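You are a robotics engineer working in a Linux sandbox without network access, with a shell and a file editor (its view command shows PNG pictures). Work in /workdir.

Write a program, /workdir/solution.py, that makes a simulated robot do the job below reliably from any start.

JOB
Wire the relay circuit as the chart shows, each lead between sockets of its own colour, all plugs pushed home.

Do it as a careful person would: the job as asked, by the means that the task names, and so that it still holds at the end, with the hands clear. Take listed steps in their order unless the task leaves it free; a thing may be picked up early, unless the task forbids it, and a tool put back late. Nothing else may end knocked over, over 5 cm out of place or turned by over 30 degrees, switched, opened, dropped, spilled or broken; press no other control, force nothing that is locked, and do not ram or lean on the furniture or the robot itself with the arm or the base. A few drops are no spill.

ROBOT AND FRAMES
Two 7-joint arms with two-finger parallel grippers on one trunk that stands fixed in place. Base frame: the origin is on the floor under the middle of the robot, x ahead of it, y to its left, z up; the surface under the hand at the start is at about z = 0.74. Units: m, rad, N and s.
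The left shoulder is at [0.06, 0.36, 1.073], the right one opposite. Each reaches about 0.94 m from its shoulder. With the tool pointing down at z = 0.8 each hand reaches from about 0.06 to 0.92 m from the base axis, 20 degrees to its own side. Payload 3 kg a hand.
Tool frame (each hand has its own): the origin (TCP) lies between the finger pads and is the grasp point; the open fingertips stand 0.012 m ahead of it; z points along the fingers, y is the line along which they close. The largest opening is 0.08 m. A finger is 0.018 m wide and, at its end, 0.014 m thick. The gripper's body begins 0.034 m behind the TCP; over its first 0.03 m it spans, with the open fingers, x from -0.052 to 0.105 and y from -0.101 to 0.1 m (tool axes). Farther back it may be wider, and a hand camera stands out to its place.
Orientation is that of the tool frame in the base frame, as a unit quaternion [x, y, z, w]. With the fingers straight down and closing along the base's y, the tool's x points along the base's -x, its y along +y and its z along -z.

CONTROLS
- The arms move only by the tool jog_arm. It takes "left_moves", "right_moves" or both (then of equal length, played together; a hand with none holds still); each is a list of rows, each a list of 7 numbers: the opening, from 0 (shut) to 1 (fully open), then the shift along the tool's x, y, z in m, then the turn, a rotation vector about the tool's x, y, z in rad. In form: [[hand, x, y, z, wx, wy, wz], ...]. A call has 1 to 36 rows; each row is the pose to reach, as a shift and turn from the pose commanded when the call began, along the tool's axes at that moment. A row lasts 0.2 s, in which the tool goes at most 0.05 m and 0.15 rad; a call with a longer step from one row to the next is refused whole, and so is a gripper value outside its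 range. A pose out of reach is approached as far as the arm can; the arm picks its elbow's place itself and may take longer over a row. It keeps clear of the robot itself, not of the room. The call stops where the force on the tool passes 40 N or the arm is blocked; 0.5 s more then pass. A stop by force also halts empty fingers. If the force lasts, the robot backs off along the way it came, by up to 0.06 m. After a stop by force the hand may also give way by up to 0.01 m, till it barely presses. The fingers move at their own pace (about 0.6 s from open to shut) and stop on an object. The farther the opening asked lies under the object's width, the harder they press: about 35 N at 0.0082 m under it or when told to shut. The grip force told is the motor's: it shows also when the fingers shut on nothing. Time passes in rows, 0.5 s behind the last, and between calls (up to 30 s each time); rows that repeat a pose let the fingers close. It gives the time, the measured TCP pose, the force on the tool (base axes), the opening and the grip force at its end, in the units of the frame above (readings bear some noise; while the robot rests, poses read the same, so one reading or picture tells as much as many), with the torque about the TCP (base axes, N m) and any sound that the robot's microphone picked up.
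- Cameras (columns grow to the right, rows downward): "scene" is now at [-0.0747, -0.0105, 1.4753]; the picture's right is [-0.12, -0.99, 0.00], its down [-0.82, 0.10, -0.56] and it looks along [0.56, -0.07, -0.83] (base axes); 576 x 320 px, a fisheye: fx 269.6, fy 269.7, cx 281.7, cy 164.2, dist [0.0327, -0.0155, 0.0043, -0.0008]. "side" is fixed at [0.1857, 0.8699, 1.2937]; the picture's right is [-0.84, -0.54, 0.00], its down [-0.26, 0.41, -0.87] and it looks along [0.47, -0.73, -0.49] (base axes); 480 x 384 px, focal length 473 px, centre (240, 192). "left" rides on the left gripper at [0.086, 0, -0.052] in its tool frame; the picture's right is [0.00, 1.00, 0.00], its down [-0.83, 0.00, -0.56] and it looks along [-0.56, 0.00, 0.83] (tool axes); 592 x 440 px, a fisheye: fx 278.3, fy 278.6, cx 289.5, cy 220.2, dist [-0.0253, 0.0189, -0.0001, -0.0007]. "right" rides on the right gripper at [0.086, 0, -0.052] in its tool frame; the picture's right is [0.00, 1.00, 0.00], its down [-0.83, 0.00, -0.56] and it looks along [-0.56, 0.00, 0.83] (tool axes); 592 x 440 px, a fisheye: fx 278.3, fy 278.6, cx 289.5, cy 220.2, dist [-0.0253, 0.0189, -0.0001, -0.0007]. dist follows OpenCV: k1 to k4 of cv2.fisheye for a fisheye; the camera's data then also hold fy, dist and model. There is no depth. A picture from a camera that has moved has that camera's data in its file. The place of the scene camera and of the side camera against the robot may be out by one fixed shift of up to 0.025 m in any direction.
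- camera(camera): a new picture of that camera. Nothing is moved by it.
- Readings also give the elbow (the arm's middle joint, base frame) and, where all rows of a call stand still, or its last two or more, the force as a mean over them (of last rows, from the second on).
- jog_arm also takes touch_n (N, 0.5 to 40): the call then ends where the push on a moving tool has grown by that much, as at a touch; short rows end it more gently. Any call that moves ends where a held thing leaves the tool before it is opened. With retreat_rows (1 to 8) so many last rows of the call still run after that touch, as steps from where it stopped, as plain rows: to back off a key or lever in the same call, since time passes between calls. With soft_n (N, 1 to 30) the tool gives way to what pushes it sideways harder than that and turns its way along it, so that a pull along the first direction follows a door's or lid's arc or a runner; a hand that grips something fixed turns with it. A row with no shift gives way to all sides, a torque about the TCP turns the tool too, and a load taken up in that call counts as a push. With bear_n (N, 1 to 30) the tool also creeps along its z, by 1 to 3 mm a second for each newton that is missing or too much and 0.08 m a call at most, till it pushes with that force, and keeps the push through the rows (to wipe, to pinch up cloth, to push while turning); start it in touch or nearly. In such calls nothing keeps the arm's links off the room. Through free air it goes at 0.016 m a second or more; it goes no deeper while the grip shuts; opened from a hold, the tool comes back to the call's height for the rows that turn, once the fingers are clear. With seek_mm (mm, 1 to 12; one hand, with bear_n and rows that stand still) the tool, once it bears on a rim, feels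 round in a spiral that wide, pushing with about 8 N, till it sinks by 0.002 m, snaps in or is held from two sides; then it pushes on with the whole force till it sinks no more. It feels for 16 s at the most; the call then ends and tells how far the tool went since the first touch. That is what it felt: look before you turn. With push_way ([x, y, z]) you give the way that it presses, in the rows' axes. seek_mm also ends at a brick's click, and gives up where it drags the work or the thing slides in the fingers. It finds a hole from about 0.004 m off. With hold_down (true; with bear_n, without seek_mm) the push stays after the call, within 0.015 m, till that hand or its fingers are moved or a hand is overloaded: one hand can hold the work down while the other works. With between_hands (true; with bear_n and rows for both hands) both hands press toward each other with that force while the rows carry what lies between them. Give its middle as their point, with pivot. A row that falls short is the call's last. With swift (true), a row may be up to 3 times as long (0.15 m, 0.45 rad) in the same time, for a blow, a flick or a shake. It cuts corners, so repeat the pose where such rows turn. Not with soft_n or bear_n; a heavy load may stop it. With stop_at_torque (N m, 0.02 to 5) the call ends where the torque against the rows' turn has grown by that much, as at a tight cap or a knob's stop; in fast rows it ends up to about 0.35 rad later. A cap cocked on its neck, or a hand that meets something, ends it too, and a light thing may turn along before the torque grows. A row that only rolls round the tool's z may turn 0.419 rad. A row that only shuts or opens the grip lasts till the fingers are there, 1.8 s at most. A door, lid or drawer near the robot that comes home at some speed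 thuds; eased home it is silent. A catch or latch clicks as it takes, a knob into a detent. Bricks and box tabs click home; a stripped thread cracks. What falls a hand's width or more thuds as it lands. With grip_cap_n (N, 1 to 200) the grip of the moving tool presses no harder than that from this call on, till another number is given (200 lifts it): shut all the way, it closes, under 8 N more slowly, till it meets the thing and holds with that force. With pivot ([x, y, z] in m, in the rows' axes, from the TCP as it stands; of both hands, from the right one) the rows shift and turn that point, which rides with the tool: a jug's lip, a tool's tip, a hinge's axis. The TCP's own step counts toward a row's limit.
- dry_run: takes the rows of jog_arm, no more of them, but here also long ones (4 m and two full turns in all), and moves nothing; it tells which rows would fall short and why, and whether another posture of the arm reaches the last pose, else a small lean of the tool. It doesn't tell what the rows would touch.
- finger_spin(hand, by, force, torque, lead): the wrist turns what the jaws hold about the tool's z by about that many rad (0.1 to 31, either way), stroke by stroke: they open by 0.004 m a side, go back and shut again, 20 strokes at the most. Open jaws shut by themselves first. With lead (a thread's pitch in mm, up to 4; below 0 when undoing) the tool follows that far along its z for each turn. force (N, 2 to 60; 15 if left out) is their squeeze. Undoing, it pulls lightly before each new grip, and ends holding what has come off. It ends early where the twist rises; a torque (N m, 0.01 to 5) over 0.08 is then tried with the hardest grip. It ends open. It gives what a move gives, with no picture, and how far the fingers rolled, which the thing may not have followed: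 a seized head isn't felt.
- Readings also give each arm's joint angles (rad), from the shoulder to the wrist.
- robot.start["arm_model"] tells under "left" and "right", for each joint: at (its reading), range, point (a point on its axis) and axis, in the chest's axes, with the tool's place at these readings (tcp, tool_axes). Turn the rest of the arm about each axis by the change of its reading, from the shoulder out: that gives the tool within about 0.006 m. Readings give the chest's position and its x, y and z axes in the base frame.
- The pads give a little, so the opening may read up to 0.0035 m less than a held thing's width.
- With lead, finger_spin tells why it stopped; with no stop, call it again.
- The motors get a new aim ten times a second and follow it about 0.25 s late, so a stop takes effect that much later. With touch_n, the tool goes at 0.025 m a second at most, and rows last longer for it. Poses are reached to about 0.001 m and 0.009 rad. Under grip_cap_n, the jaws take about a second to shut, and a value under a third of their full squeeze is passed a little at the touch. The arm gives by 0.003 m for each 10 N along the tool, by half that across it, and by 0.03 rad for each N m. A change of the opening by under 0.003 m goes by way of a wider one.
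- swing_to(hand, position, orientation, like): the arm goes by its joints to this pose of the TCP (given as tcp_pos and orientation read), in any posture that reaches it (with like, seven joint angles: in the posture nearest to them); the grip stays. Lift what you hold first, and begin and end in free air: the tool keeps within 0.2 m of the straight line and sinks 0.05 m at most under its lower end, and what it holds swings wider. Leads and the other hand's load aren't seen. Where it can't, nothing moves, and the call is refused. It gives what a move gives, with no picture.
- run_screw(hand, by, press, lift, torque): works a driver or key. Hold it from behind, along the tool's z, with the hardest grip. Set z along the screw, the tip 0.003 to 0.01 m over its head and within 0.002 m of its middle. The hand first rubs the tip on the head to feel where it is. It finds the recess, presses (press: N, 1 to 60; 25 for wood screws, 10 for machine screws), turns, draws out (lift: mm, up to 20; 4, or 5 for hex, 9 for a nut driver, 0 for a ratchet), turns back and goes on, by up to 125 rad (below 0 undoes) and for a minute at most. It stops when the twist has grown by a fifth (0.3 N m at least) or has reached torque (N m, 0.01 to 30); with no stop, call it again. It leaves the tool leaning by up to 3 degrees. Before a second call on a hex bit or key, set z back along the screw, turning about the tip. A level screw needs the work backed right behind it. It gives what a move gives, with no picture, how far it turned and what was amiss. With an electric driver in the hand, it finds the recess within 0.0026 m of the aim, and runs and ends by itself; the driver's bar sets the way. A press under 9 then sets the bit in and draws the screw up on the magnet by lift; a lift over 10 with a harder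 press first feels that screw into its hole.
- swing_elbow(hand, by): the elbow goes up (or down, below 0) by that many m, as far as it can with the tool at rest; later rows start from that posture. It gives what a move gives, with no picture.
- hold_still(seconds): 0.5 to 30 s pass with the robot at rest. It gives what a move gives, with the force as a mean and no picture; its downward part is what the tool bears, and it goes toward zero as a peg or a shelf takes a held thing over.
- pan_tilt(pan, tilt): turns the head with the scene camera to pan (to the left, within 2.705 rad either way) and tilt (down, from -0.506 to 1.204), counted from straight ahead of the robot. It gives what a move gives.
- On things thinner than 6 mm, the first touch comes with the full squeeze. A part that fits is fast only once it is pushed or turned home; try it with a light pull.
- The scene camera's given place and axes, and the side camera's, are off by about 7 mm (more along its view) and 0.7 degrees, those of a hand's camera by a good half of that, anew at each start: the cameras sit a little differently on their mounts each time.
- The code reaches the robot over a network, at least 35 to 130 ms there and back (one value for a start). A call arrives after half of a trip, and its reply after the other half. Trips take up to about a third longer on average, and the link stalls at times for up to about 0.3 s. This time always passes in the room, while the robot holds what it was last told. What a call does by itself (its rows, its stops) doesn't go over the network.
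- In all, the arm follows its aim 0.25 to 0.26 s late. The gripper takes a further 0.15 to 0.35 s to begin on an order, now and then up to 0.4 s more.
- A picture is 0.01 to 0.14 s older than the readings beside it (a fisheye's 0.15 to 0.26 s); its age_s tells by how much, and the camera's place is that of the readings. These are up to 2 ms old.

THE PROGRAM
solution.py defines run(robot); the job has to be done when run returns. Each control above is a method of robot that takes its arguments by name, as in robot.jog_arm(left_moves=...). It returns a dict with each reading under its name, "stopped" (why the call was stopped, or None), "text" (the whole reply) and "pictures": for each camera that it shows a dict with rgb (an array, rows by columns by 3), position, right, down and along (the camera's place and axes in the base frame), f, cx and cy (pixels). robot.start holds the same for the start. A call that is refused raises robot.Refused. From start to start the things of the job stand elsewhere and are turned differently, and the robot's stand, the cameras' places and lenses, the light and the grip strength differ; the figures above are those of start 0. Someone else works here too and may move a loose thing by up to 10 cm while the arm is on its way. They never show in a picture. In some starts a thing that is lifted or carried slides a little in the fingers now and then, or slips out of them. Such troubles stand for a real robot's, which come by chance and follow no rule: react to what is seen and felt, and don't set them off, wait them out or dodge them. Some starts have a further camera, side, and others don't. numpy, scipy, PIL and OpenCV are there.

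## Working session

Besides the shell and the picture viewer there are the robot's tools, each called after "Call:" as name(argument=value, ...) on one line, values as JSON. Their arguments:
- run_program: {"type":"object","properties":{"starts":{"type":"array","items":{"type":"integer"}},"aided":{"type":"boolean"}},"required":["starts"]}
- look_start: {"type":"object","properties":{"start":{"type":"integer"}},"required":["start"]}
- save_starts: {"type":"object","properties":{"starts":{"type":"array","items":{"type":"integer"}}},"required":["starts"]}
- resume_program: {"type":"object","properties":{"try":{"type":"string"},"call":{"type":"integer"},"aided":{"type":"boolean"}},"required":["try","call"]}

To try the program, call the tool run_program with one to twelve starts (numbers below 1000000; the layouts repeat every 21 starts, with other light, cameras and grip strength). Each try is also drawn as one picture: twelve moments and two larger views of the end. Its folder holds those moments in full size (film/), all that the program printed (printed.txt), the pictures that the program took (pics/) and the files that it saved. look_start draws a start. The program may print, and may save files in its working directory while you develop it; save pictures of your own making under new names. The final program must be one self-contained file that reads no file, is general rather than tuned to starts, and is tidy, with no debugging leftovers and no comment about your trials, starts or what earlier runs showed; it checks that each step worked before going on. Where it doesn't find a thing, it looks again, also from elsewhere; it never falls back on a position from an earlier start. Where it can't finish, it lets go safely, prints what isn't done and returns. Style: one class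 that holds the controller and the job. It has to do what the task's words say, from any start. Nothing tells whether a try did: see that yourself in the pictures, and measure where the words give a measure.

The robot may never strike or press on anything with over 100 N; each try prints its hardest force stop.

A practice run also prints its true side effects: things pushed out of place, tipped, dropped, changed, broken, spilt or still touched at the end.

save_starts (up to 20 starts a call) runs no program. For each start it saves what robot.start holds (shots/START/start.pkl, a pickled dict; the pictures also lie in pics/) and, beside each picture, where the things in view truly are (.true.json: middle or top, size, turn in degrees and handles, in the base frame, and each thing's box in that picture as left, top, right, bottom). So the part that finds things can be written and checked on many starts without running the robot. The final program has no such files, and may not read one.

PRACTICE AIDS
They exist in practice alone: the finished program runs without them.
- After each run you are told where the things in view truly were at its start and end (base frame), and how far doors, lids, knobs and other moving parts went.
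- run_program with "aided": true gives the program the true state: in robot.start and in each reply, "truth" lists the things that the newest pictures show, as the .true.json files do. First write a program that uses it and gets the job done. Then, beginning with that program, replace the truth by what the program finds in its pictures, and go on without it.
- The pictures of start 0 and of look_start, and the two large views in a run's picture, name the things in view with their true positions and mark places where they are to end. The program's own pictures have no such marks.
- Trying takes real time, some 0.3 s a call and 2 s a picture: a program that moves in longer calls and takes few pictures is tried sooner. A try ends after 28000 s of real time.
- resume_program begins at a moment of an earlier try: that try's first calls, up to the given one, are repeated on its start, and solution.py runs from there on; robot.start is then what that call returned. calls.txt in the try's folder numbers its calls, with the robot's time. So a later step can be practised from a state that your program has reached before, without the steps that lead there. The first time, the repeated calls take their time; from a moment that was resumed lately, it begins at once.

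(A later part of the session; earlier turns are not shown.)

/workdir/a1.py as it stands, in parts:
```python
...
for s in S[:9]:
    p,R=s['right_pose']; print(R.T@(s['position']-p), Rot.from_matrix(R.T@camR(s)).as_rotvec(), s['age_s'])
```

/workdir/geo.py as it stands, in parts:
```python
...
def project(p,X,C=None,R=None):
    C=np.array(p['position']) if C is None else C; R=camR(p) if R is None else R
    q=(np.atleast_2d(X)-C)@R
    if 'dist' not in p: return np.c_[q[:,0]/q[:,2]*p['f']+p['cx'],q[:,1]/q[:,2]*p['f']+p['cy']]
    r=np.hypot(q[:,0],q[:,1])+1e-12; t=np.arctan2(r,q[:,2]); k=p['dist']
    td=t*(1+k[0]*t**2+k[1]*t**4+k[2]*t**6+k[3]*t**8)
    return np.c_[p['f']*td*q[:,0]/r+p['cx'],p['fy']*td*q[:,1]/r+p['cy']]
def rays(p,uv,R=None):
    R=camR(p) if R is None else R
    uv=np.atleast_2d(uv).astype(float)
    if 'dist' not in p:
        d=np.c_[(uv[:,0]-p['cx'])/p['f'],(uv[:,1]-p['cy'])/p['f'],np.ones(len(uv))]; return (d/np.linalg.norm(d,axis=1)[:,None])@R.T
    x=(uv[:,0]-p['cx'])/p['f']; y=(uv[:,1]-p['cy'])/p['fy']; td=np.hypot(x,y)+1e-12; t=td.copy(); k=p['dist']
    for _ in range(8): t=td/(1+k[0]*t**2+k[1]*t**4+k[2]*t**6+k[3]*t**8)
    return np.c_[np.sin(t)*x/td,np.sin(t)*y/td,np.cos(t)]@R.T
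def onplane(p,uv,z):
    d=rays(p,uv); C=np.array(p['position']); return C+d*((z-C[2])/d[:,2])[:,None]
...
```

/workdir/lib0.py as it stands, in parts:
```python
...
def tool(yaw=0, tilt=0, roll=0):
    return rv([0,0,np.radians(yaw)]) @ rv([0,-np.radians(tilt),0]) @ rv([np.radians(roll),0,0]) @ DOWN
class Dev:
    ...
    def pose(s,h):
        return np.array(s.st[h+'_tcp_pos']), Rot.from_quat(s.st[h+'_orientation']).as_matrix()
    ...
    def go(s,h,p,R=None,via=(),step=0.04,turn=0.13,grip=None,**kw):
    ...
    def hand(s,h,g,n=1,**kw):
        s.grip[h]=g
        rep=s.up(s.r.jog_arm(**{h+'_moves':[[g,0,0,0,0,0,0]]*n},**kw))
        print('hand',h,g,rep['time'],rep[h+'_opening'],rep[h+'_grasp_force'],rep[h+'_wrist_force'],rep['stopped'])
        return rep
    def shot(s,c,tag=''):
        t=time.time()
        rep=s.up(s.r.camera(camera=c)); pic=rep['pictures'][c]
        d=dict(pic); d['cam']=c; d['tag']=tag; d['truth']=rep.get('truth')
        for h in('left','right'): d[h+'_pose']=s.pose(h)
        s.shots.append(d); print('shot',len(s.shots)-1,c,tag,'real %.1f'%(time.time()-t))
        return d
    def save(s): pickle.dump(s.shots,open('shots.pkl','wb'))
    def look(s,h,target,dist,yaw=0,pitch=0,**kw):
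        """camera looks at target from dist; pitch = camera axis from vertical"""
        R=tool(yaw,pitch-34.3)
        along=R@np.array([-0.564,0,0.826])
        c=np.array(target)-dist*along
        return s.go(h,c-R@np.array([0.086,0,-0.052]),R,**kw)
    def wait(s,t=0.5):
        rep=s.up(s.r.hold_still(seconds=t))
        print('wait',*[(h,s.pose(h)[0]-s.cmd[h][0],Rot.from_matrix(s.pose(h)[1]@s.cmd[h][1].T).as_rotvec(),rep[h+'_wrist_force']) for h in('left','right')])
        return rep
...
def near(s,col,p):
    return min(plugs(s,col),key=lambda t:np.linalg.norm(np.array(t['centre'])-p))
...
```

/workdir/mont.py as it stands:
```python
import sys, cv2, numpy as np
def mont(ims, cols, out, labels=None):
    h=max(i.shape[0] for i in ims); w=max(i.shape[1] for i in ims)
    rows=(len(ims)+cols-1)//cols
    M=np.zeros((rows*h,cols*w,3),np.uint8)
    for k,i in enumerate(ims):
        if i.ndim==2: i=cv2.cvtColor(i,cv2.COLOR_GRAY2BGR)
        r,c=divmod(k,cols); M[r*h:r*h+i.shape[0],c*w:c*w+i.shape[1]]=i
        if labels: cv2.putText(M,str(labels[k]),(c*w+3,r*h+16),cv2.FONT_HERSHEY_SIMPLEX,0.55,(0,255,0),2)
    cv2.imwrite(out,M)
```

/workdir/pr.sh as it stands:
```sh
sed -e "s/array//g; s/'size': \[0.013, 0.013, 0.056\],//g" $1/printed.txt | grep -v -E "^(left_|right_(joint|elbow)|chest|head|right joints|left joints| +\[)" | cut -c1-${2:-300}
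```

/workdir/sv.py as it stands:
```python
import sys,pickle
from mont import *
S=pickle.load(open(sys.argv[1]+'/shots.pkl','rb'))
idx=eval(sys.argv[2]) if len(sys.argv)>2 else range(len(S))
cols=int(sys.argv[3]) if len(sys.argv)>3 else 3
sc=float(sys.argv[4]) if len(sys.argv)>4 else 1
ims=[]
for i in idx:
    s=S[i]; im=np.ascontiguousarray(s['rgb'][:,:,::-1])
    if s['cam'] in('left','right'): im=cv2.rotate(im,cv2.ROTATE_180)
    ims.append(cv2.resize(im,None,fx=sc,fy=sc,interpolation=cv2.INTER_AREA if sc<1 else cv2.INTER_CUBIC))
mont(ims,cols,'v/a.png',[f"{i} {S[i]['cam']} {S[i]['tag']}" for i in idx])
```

View /workdir/v/a.png

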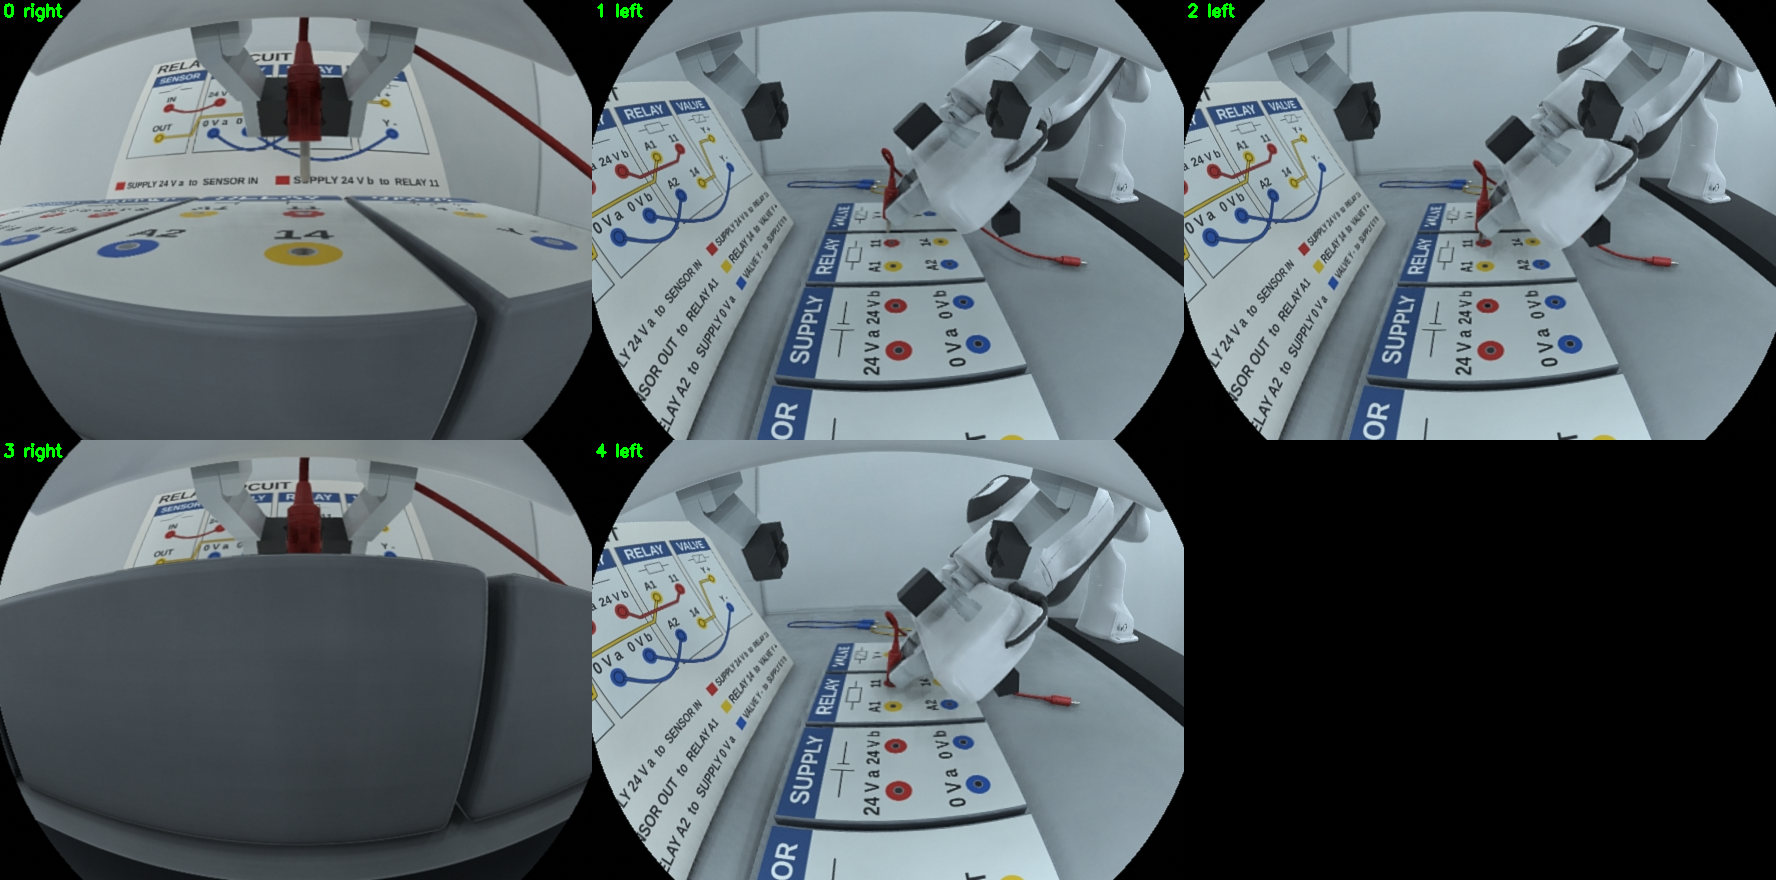

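```bash
cd /workdir; tail -1 runs/006_start0/calls.txt; cat > e5.py <<'E'
def run(robot):
    d=Dev(robot)
    S=np.array([0.6716,0.0014,0.801])
    R=d.cmd['right'][1]
    for k in range(6):
        q=d.cmd['right'][0]+[0,0,-0.002]
        rep=d.go('right',q,R,via=[(q,None),(q,None)]); print(rep.get('right_mean force'),rep['right_torque'],[k for k in rep if 'sound' in k or 'hear' in k])
        if rep['right_wrist_force'][2]>25 or rep['stopped']: break
    s=d.shot('left'); print(near(s,'red',S),d.pose('right'))
    d.go('right',d.pose('right')[0],R)
    d.hand('right',0.3)
    d.go('right',d.cmd['right'][0]+[-0.06,0,0.06],R,step=0.02); d.wait(1)
    d.shot('right'); s=d.shot('left'); print(near(s,'red',S),d.pose('right'))
    d.go('right',[0.5,-0.25,1.0],tool())
    d.look('left',S+[0,0,0.02],0.17,-60,70); d.wait()
    s=d.shot('left'); print(near(s,'red',S))
    d.shot('side'); d.shot('scene')
    d.save()
E
cat lib0.py e5.py > solution.py
```

```text
75 83.1 s camera
```

Call:
resume_program(try="runs/006_start0", call=75, aided=true)

```text
start 0: the program ran to its end; ended at 102 s after 19 calls; force stops 0; side effects: none; picture: runs/007_start0/film.png
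truly, at the start (base frame, m): red lead middle [0.697, 0.469, 0.743]; red plug middle [0.586, 0.516, 0.746], turned 81.0 degrees; red plug middle [0.571, 0.481, 0.746], turned 75.0 degrees; yellow lead middle [0.809, 0.432, 0.744]; yellow plug middle [0.693, 0.46, 0.747], turned 89.0 degrees; yellow plug middle [0.68, 0.427, 0.746], turned 85.0 degrees; blue lead middle [0.709, 0.326, 0.743]; blue plug middle [0.588, 0.354, 0.746], turned 86.0 degrees; blue plug middle [0.585, 0.316, 0.746], turned 86.0 degrees; red lead middle [0.609, -0.23, 0.743]; red plug middle [0.506, -0.161, 0.746], turned 65.0 degrees; red plug middle [0.49, -0.196, 0.746], turned 65.0 degrees; yellow lead middle [0.626, -0.326, 0.743]; yellow plug middle [0.52, -0.261, 0.746], turned 67.0 degrees; yellow plug middle [0.505, -0.296, 0.746], turned 67.0 degrees; blue lead middle [0.837, -0.405, 0.743]
truly, at the end (base frame, m): red lead middle [0.697, 0.469, 0.743]; red plug middle [0.586, 0.516, 0.746], turned 81.0 degrees; red plug middle [0.571, 0.481, 0.746], turned 75.0 degrees; yellow lead middle [0.809, 0.432, 0.744]; yellow plug middle [0.693, 0.46, 0.747], turned 89.0 degrees; yellow plug middle [0.68, 0.427, 0.746], turned 85.0 degrees; blue lead middle [0.709, 0.326, 0.743]; blue plug middle [0.588, 0.354, 0.746], turned 86.0 degrees; blue plug middle [0.585, 0.316, 0.746], turned 86.0 degrees; red lead middle [0.601, -0.071, 0.795]; red plug middle [0.671, 0.002, 0.813], turned 80.0 degrees; red plug middle [0.434, -0.024, 0.747], turned 67.0 degrees; yellow lead middle [0.626, -0.326, 0.743]; yellow plug middle [0.52, -0.261, 0.746], turned 67.0 degrees; yellow plug middle [0.505, -0.296, 0.746], turned 67.0 degrees; blue lead middle [0.837, -0.405, 0.743]
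ot 0.005 F [-1.5, -1.3, 11.1] op 0.0121 35.0 None []
[-1.1, -1.16, 10.85] [-0.07, 0.05, -0.03] []
go right 3 t 87.0 real 0.9 at [0.6606, 0.0024, 0.8184] err 0.0059 rot 0.008 F [1.2, -0.9, 12.6] op 0.0121 34.7 None []
[0.58, -1.19, 12.69] [0.0, -0.03, -0.01] []
go right 3 t 88.2 real 1.1 at [0.6607, 0.0025, 0.8183] err 0.0078 rot 0.006 F [-2.5, -3.9, 17.3] op 0.0121 34.8 None []
[-3.12, -3.7, 17.98] [-0.11, 0.06, -0.02] []
go right 3 t 89.3 real 1.3 at [0.661, 0.0025, 0.8159] err 0.0074 rot 0.008 F [0.4, -3.0, 17.2] op 0.0121 35.2 None []
[-0.42, -3.79, 18.43] [-0.07, 0.0, -0.02] []
go right 3 t 90.5 real 1.7 at [0.661, 0.0026, 0.8151] err 0.0086 rot 0.006 F [-2.2, -4.7, 17.6] op 0.0122 35.2 None []
[-3.0, -4.33, 17.96] [-0.14, 0.01, -0.04] ['heard']
shot 0 left  real 1.4
{'name': 'red plug', 'centre': [0.669, 0.002, 0.813], 'size': [0.013, 0.013, 0.056], 'yaw': 82.0, 'tilt': 5, 'foot_top_z': [0.784, 0.841]} (array([0.661 , 0.0026, 0.8151]), array([[-0.7048,  0.0182,  0.7092],
       [ 0.0151,  0.9998, -0.0106],
       [-0.7093,  0.0032, -0.7049]]))
go right 1 t 91.3 real 0.8 at [0.6611, 0.0025, 0.8151] err 0.0001 rot 0.000 F [-0.1, 0.2, 2.2] op 0.0121 34.9 None []
hand right 0.3 92.8 0.0239 0.0 [-0.4, 0.3, -0.1] None
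go right 5 t 94.3 real 0.9 at [0.6029, 0.001, 0.8762] err 0.0027 rot 0.000 F [1.0, -0.1, -0.5] op 0.0239 0.0 None []
wait ('left', array([0., 0., 0.]), array([0., 0., 0.]), [0.0, 0.0, 0.6]) ('right', array([ 0.0018, -0.0011,  0.0012]), array([ 0.0011, -0.    ,  0.0026]), [0.0, 0.1, -0.8])
shot 1 right  real 1.8
shot 2 left  real 1.2
{'name': 'red plug', 'centre': [0.671, 0.002, 0.813], 'size': [0.013, 0.013, 0.056], 'yaw': 80.0, 'tilt': 1, 'foot_top_z': [0.785, 0.841]} (array([0.6028, 0.0015, 0.8763]), array([[-0.708 ,  0.0111,  0.7061],
       [ 0.0111,  0.9999, -0.0046],
       [-0.7061,  0.0046, -0.7081]]))
go right 8 t 98.2 real 1.1 at [0.502, -0.2492, 0.9992] err 0.0023 rot 0.010 F [-0.2, -0.2, -1.1] op 0.0239 0.1 None []
go left 5 t 100.5 real 1.1 at [0.6418, 0.0525, 0.887] err 0.0005 rot 0.002 F [0.2, -0.1, -0.4] op 0.0801 0.1 None []
wait ('left', array([ 0.    , -0.    ,  0.0006]), array([-0.0008,  0.0013, -0.001 ]), [-0.6, -0.4, -0.1]) ('right', array([ 0.0023,  0.0008, -0.0011]), array([-0.   , -0.004,  0.002]), [0.5, 0.1, -1.0])
shot 3 left  real 1.8
{'name': 'red plug', 'centre': [0.671, 0.002, 0.813], 'size': [0.013, 0.013, 0.056], 'yaw': 80.0, 'tilt': 1, 'foot_top_z': [0.785, 0.841]}
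shot 4 side  real 0.6
shot 5 scene  real 1.1
```

```bash
cd /workdir; sh pr.sh runs/007_start0 250; python3 sv.py runs/007_start0
```

```text
go right 3 t 84.7 real 1.1 at [0.6607, 0.0024, 0.8185] err 0.0020 rot 0.003 F [0.1, -1.2, 7.6] op 0.0121 35.0 None []
[-0.69, -0.82, 6.95] [0.0, 0.07, -0.01] []
go right 3 t 85.9 real 1.0 at [0.6607, 0.0024, 0.8185] err 0.0040 rot 0.005 F [-1.5, -1.3, 11.1] op 0.0121 35.0 None []
[-1.1, -1.16, 10.85] [-0.07, 0.05, -0.03] []
go right 3 t 87.0 real 0.9 at [0.6606, 0.0024, 0.8184] err 0.0059 rot 0.008 F [1.2, -0.9, 12.6] op 0.0121 34.7 None []
[0.58, -1.19, 12.69] [0.0, -0.03, -0.01] []
go right 3 t 88.2 real 1.1 at [0.6607, 0.0025, 0.8183] err 0.0078 rot 0.006 F [-2.5, -3.9, 17.3] op 0.0121 34.8 None []
[-3.12, -3.7, 17.98] [-0.11, 0.06, -0.02] []
go right 3 t 89.3 real 1.3 at [0.661, 0.0025, 0.8159] err 0.0074 rot 0.008 F [0.4, -3.0, 17.2] op 0.0121 35.2 None []
[-0.42, -3.79, 18.43] [-0.07, 0.0, -0.02] []
go right 3 t 90.5 real 1.7 at [0.661, 0.0026, 0.8151] err 0.0086 rot 0.006 F [-2.2, -4.7, 17.6] op 0.0122 35.2 None []
[-3.0, -4.33, 17.96] [-0.14, 0.01, -0.04] ['heard']
shot 0 left  real 1.4
{'name': 'red plug', 'centre': [0.669, 0.002, 0.813],  'yaw': 82.0, 'tilt': 5, 'foot_top_z': [0.784, 0.841]} (([0.661 , 0.0026, 0.8151]), ([[-0.7048,  0.0182,  0.7092],
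go right 1 t 91.3 real 0.8 at [0.6611, 0.0025, 0.8151] err 0.0001 rot 0.000 F [-0.1, 0.2, 2.2] op 0.0121 34.9 None []
hand right 0.3 92.8 0.0239 0.0 [-0.4, 0.3, -0.1] None
go right 5 t 94.3 real 0.9 at [0.6029, 0.001, 0.8762] err 0.0027 rot 0.000 F [1.0, -0.1, -0.5] op 0.0239 0.0 None []
wait ('left', ([0., 0., 0.]), ([0., 0., 0.]), [0.0, 0.0, 0.6]) ('right', ([ 0.0018, -0.0011,  0.0012]), ([ 0.0011, -0.    ,  0.0026]), [0.0, 0.1, -0.8])
shot 1 right  real 1.8
shot 2 left  real 1.2
{'name': 'red plug', 'centre': [0.671, 0.002, 0.813],  'yaw': 80.0, 'tilt': 1, 'foot_top_z': [0.785, 0.841]} (([0.6028, 0.0015, 0.8763]), ([[-0.708 ,  0.0111,  0.7061],
go right 8 t 98.2 real 1.1 at [0.502, -0.2492, 0.9992] err 0.0023 rot 0.010 F [-0.2, -0.2, -1.1] op 0.0239 0.1 None []
go left 5 t 100.5 real 1.1 at [0.6418, 0.0525, 0.887] err 0.0005 rot 0.002 F [0.2, -0.1, -0.4] op 0.0801 0.1 None []
wait ('left', ([ 0.    , -0.    ,  0.0006]), ([-0.0008,  0.0013, -0.001 ]), [-0.6, -0.4, -0.1]) ('right', ([ 0.0023,  0.0008, -0.0011]), ([-0.   , -0.004,  0.002]), [0.5, 0.1, -1.0])
shot 3 left  real 1.8
{'name': 'red plug', 'centre': [0.671, 0.002, 0.813],  'yaw': 80.0, 'tilt': 1, 'foot_top_z': [0.785, 0.841]}
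shot 4 side  real 0.6
shot 5 scene  real 1.1
```

View /workdir/v/a.png

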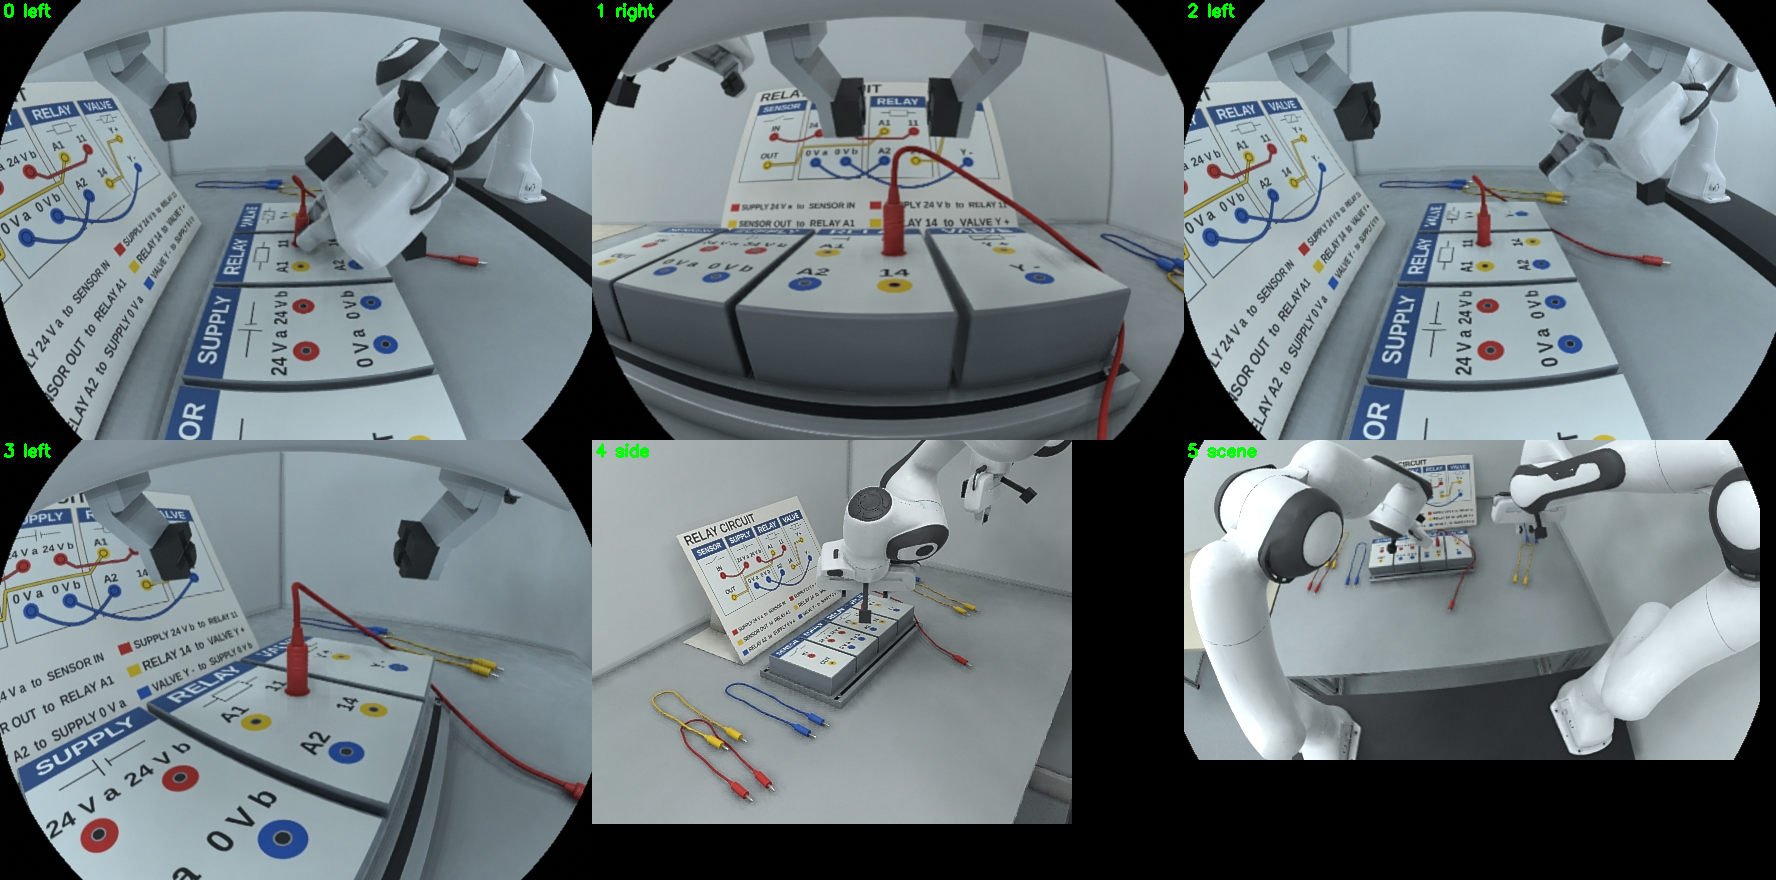

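```bash
cd /workdir; grep -i heard runs/007_start0/printed.txt | head -2; cat > per0.py <<'E'
from geo import *
import pickle, json, glob
from scipy import ndimage
COLS=np.array([0.1425,0.0685,0.0265,-0.0265,-0.0685,-0.1425])
MODEL=np.array([[x,y] for x in(0.025,-0.025) for y in COLS])
MCOL=np.array([0,0,0,1,0,1, 1,2,2,2,1,2])
def balance(rgb):
    f=rgb.astype(np.float32); s=f[::4,::4].reshape(-1,3); s=s[(s.min(1)>50)&(s.max(1)<245)]
    c=s/s.mean(1,keepdims=True); w=np.median(c,0)
    return f/w
def classes(rgb):
    f=cv2.GaussianBlur(balance(rgb),(0,0),0.5)
    hsv=cv2.cvtColor(f/255,cv2.COLOR_RGB2HSV); h=hsv[...,0]
    sat=(f.max(2)-f.min(2))/(f.max(2)+12)
    return np.stack([sat*((h<20)|(h>335)),sat*((h>30)&(h<70)),sat*((h>195)&(h<245))])
def blobs(p,z=0.8):
    out=[]
    for c,m in enumerate(classes(p['rgb'])):
        lab,n=ndimage.label(ndimage.binary_fill_holes(m>0.3))
        for k,sl in enumerate(ndimage.find_objects(lab)):
            yy,xx=np.nonzero(lab[sl]==k+1)
            if not 8<len(xx)<3000: continue
            uv=np.c_[xx+sl[1].start,yy+sl[0].start]
            if rays(p,uv)[:,2].max()>-0.2: continue
            P=onplane(p,uv,z)[:,:2]; e=np.sqrt(np.linalg.eigvalsh(np.cov(P.T)))*4
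            if e[0]>0.009 and e[1]<0.024: out.append((*P.mean(0),c))
    return np.array(out)
def fit(B):
    best=(0,)
    for i in range(len(B)):
        for j in range(len(B)):
            v=B[j,:2]-B[i,:2]
            for a in np.nonzero(MCOL==B[i,2])[0]:
                for b in np.nonzero(MCOL==B[j,2])[0]:
                    m=MODEL[b]-MODEL[a]
                    if a>=b or np.hypot(*m)<0.08 or abs(np.hypot(*m)-np.hypot(*v))>0.008: continue
                    t=np.arctan2(m[0]*v[1]-m[1]*v[0],m@v)
                    R=np.array([[np.cos(t),-np.sin(t)],[np.sin(t),np.cos(t)]]); o=B[i,:2]-R@MODEL[a]
                    D=np.linalg.norm((MODEL@R.T+o)[:,None]-B[None,:,:2],axis=2)+(MCOL[:,None]!=B[None,:,2])
                    sc=np.clip(1-(D.min(1)/0.008)**2,0,1).sum()
                    if sc>best[0]: best=(sc,o,t)
    return best
if __name__=='__main__':
    out={}
    for s in range(21):
        d=pickle.load(open(f'shots/{s}/start.pkl','rb'))
        r=[fit(blobs(d['pictures'][c])) for c in('left','right')]
        print(s,*[f'{b[0]:.1f} {b[1]} {np.degrees(b[2]):.1f} |' for b in r if b[0]>0])
        out[s]=max(r,key=lambda b:b[0])
    pickle.dump(out,open('boards.pkl','wb'))
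E
python3 per0.py
```

```text
[-3.0, -4.33, 17.96] [-0.14, 0.01, -0.04] ['heard']
0 11.9 [0.6496 0.0735] 0.4 | 11.4 [0.6429 0.0679] 0.1 |
1 11.9 [0.648  0.0187] -0.1 | 12.0 [0.6467 0.0167] -0.3 |
2 10.7 [0.6523 0.0065] 0.3 | 10.0 [0.6407 0.0138] 0.2 |
3 11.8 [0.6969 0.0168] -0.4 | 11.7 [0.6904 0.0164] -0.2 |
4 11.8 [ 0.6451 -0.0296] 0.3 | 11.3 [ 0.6491 -0.02  ] -0.1 |
5 10.9 [ 0.6432 -0.0256] -0.2 | 10.3 [ 0.6444 -0.036 ] 0.2 |
6 9.3 [ 0.646  -0.0738] 0.0 | 6.8 [ 0.6479 -0.0888] -0.5 |
7 11.5 [ 0.641  -0.0378] 0.0 | 11.4 [ 0.6465 -0.0343] 0.6 |
8 11.5 [ 0.6473 -0.0265] -0.2 | 11.9 [ 0.6449 -0.032 ] -0.0 |
9 10.9 [ 0.6474 -0.0866] -0.1 | 8.5 [ 0.6471 -0.0889] 0.0 |
10 7.4 [ 0.6387 -0.0711] -0.3 | 11.8 [ 0.6536 -0.0801] -0.3 |
11 9.0 [ 0.6506 -0.0924] 0.0 | 11.6 [ 0.6437 -0.0814] 0.1 |
12 11.9 [0.6444 0.0728] -0.0 | 11.8 [0.6442 0.0739] 0.3 |
13 12.0 [ 0.6417 -0.0386] -0.1 | 11.3 [ 0.6409 -0.0335] 0.2 |
14 11.9 [0.7495 0.0199] 0.2 | 11.6 [0.7476 0.0145] -0.1 |
15 11.0 [0.6497 0.0695] 0.0 | 10.9 [0.6409 0.0716] 0.1 |
16 11.4 [0.6476 0.0771] 0.3 | 12.0 [0.6477 0.0705] -0.3 |
17 11.8 [ 0.6425 -0.084 ] -0.2 | 10.3 [ 0.6439 -0.0898] 0.1 |
18 10.8 [0.701  0.0107] -0.0 | 11.9 [0.6983 0.016 ] 0.2 |
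19 10.9 [ 0.701  -0.0316] 0.2 | 9.9 [ 0.7008 -0.0294] 0.2 |
20 11.9 [ 0.649  -0.0298] 0.4 | 11.0 [ 0.6413 -0.0357] 0.0 |
```

```bash
cd /workdir; cat > a2.py <<'E'
from per0 import *
from mont import *
S=pickle.load(open('runs/003_start0/shots.pkl','rb'))
un=lambda u,ox,oy:(591-(u[0]-ox),439-(u[1]-oy))
# chart bottom corners, board corners
print('chart BL',onplane(S[0],un((186,161),0,0),0.742),onplane(S[4],un((692,674),592,440),0.742))
print('chart BR',onplane(S[0],un((439,160),0,0),0.742),onplane(S[3],un((535,683),0,440),0.742))
d=pickle.load(open('shots/0/start.pkl','rb'))['pictures']
print('top L',tri([(d['side'],(85,94)),(d['scene'],(186,24))]))
print('top R',tri([(d['side'],(205,57)),(S[5],un((1617,458),1184,440))]))
print('mod',[onplane(S[1],un(u,592,0),0.80)[0] for u in[(722,160),(705,296),(1072,298),(1055,159)]])
print('plate',[onplane(S[5],un(u,1184,440),0.76)[0] for u in[(1268,757),(1697,762)]],tri([(S[5],un((1281,752),1184,440)),(S[1],un((729,308),592,0))]))
for s in(0,21):
    print([t['centre'] for t in json.load(open(f'shots/{s}/pics/000_scene.true.json'))['things']][:4])
B=pickle.load(open('boards.pkl','rb'))
ims=[]
for s in range(21):
    d=pickle.load(open(f'shots/{s}/start.pkl','rb'))['pictures']
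    xs=np.arange(1.0,0.2,-0.003); ys=np.arange(0.7,-0.7,-0.003)
    X,Y=np.meshgrid(xs,ys,indexing='ij'); P=np.c_[X.ravel(),Y.ravel(),np.full(X.size,0.744)]
    im=[]
    for c in('left','right'):
        uv=project(d[c],P).astype(np.float32).reshape(*X.shape,2)
        im.append(cv2.remap(np.clip(balance(d[c]['rgb']),0,255).astype(np.uint8)[:,:,::-1],uv[...,0],uv[...,1],cv2.INTER_LINEAR))
    o=B[s][1]; I=np.where((Y>o[1])[...,None],im[0],im[1]).copy()
    px=lambda x,y:(int((0.7-y)/0.003),int((1.0-x)/0.003))
    cv2.rectangle(I,px(o[0]+0.085,o[1]+0.19),px(o[0]-0.056,o[1]-0.19),(255,0,255),1)
    cv2.line(I,px(o[0]+0.17,o[1]+0.21),px(o[0]+0.17,o[1]-0.21),(0,255,255),1)
    ims.append(I)
mont(ims,4,'v/a.png',range(21))
E
python3 a2.py
```

```text
chart BL [[0.8281 0.2514 0.742 ]] [[0.8283 0.2506 0.742 ]]
chart BR [[ 0.837  -0.1763  0.742 ]] [[ 0.8407 -0.1774  0.742 ]]
top L [0.96   0.254  1.0039]
top R [ 0.9406 -0.1419  1.007 ]
mod [array([0.74  , 0.2528, 0.8   ]), array([0.5913, 0.2479, 0.8   ]), array([ 0.5926, -0.1159,  0.8   ]), array([ 0.7421, -0.1186,  0.8   ])]
plate [array([0.5706, 0.2548, 0.76  ]), array([ 0.5729, -0.1231,  0.76  ])] [0.5795 0.2431 0.7594]
[[0.697, 0.469, 0.743], [0.586, 0.516, 0.746], [0.571, 0.481, 0.746], [0.809, 0.432, 0.744]]
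[[0.698, 0.469, 0.743], [0.586, 0.516, 0.746], [0.571, 0.48, 0.746], [0.809, 0.432, 0.744]]
```

View /workdir/v/a.png

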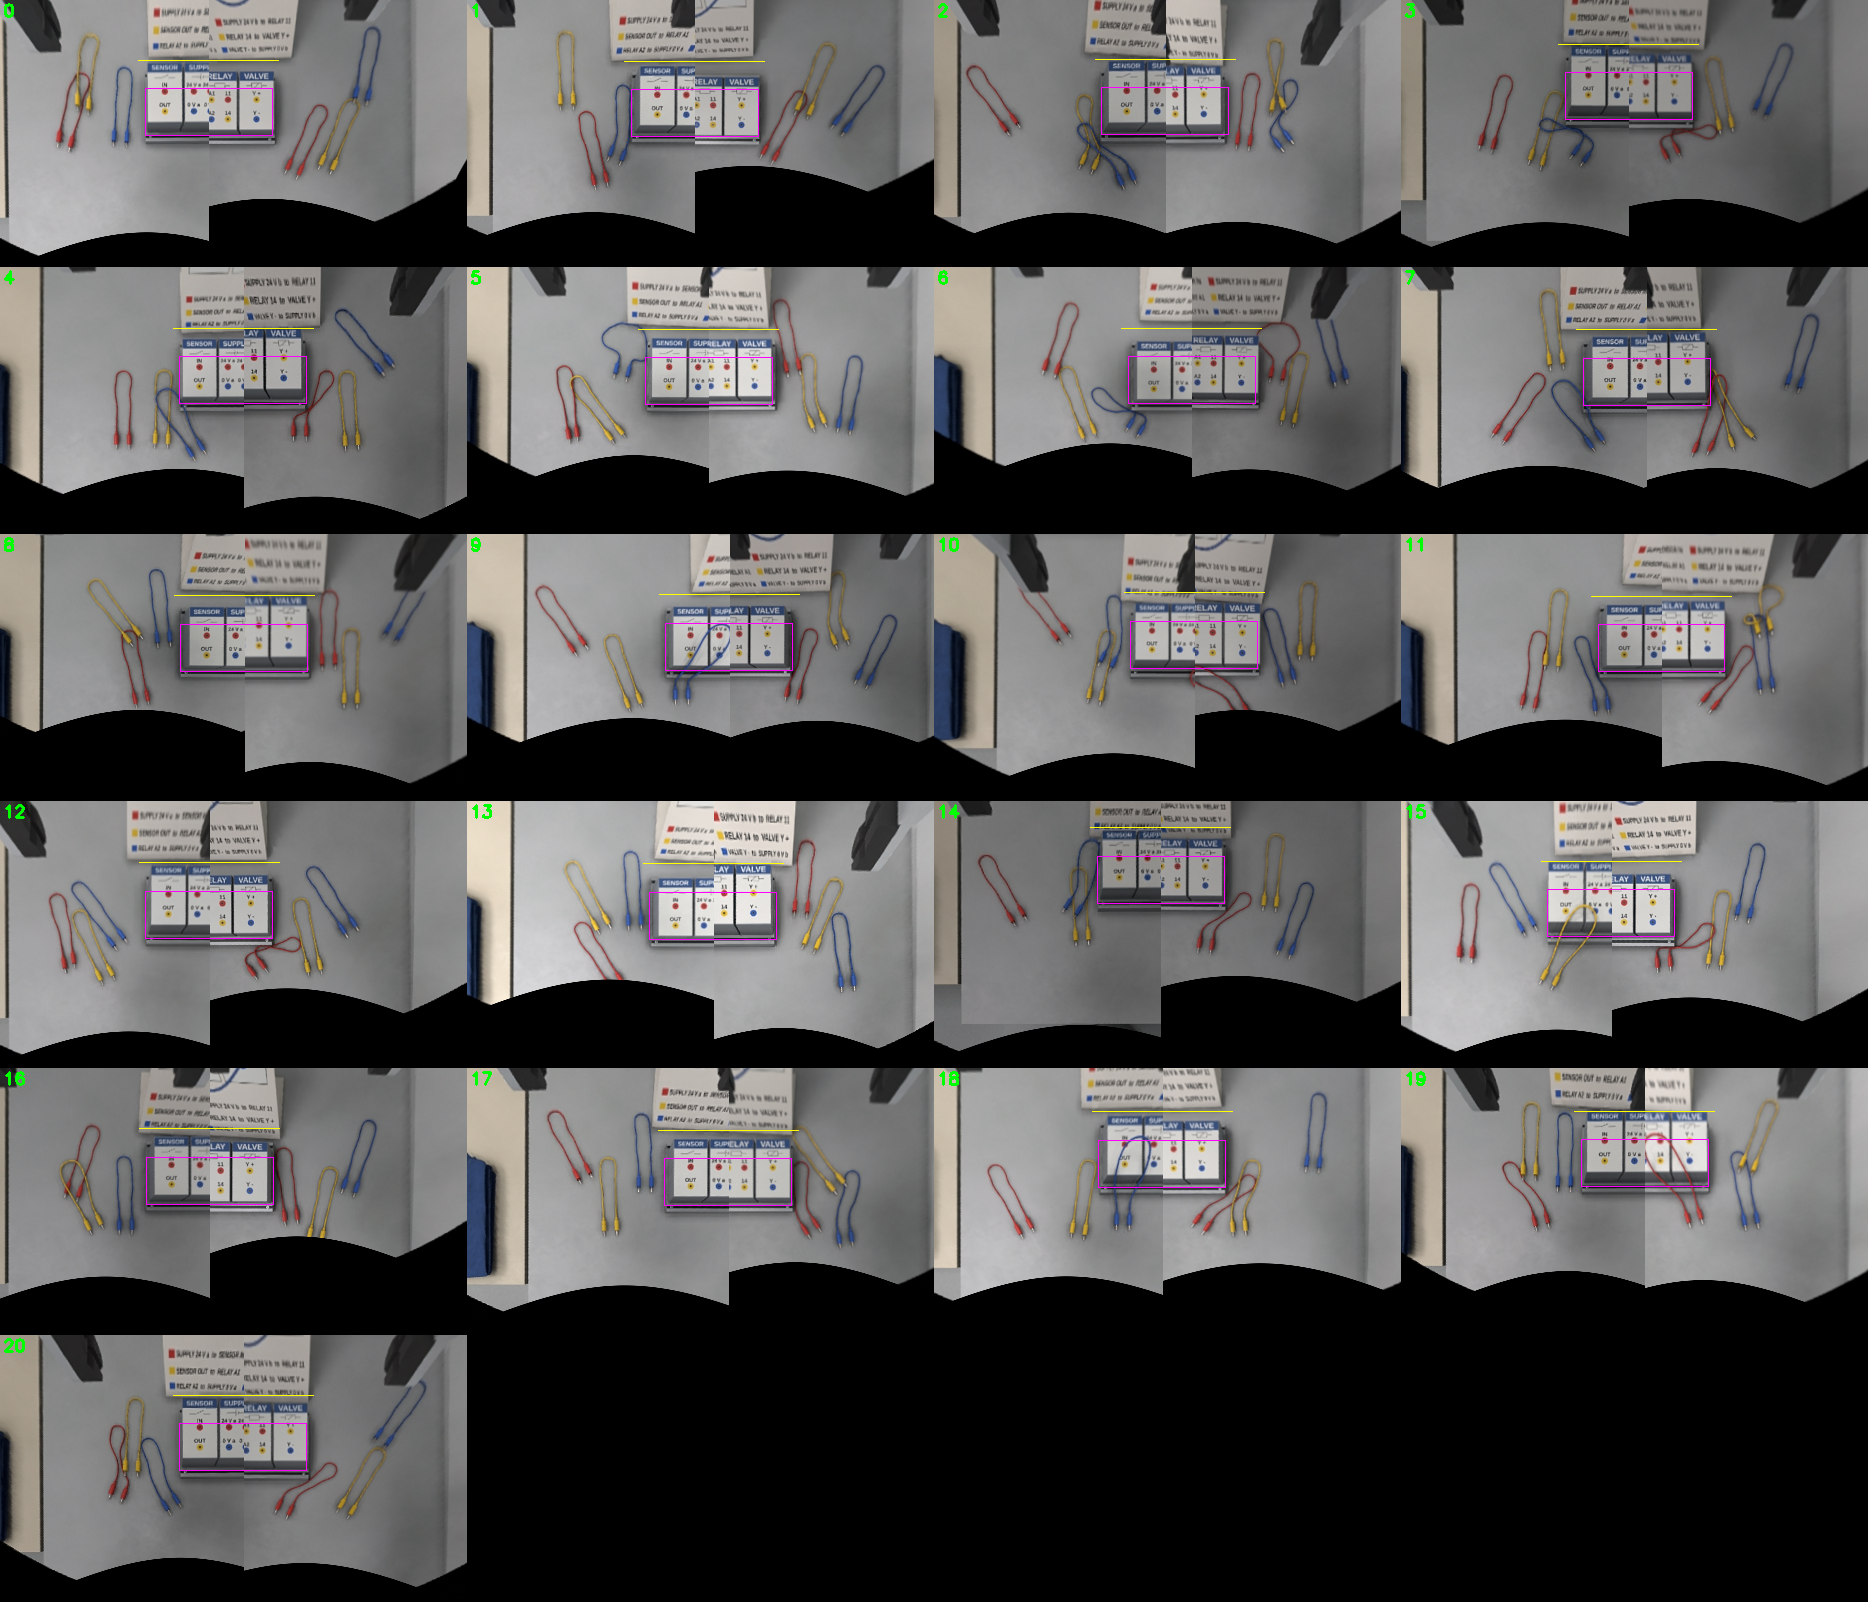

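```bash
cd /workdir; cat > a3.py <<'E'
from per0 import *
from mont import *
S=pickle.load(open('runs/003_start0/shots.pkl','rb'))
s=S[9]; p,R=s['right_pose']
xs=np.arange(-0.12,0.16,0.0004); zs=np.arange(-0.25,0.04,0.0004)
X,Z=np.meshgrid(xs,zs); P=p+np.c_[X.ravel(),0*X.ravel(),Z.ravel()]@R.T
uv=project(s,P).astype(np.float32).reshape(*X.shape,2)
I=cv2.remap(s['rgb'][:,:,::-1],uv[...,0],uv[...,1],cv2.INTER_CUBIC).copy()
for x in np.arange(-0.12,0.16,0.02):
    u=int((x+0.12)/0.0004); cv2.line(I,(u,0),(u,I.shape[0]),(0,180,0),1); cv2.putText(I,'%.0f'%(x*1000),(u+2,12),0,0.4,(0,0,255))
for z in np.arange(-0.24,0.04,0.02):
    v=int((z+0.25)/0.0004); cv2.line(I,(0,v),(I.shape[1],v),(0,180,0),1); cv2.putText(I,'%.0f'%(z*1000),(2,v-2),0,0.4,(0,0,255))
S=pickle.load(open('runs/005_start0/shots.pkl','rb'))
s=S[3]; a=np.radians(21); u=-np.array([np.cos(a),np.sin(a),0]); w=np.array([-u[1],u[0],0])
S0=pickle.load(open('runs/003_start0/shots.pkl','rb')); s=S0[7]; a=np.radians(-25); u=-np.array([np.cos(a),np.sin(a),0]); w=np.array([-u[1],u[0],0])
A,Bb=np.meshgrid(np.arange(-0.05,0.04,0.000125),np.arange(-0.02,0.02,0.000125),indexing='ij')
P=np.array([0.506,-0.161,0.7465])+A.ravel()[:,None]*u+Bb.ravel()[:,None]*w
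uv=project(s,P).astype(np.float32).reshape(*A.shape,2)
J=cv2.remap(s['rgb'][:,:,::-1],uv[...,0],uv[...,1],cv2.INTER_CUBIC).copy()
for k in range(0,720,40): cv2.line(J,(0,k),(30,k),(0,255,0)); cv2.putText(J,'%d'%(k/8-50),(32,k+4),0,0.4,(0,0,255))
for k in range(0,320,40): cv2.line(J,(k,700),(k,720),(0,255,0))
S=pickle.load(open('runs/007_start0/shots.pkl','rb')); s=S[1]
A,Bb=np.meshgrid(np.arange(0.875,0.785,-0.000125),np.arange(0.022,-0.018,-0.000125),indexing='ij')
P=np.c_[0*A.ravel()+0.671,Bb.ravel(),A.ravel()]
uv=project(s,P).astype(np.float32).reshape(*A.shape,2)
K=cv2.remap(s['rgb'][:,:,::-1],uv[...,0],uv[...,1],cv2.INTER_CUBIC).copy()
for k in range(0,720,40): cv2.line(K,(0,k),(30,k),(0,255,0)); cv2.putText(K,'%d'%(875-k/8),(32,k+4),0,0.4,(0,0,255))
cv2.imwrite('v/a.png',np.hstack([I[:720],J[:720],K[:720]]))
E
python3 a3.py
```

```text
(no output)
```

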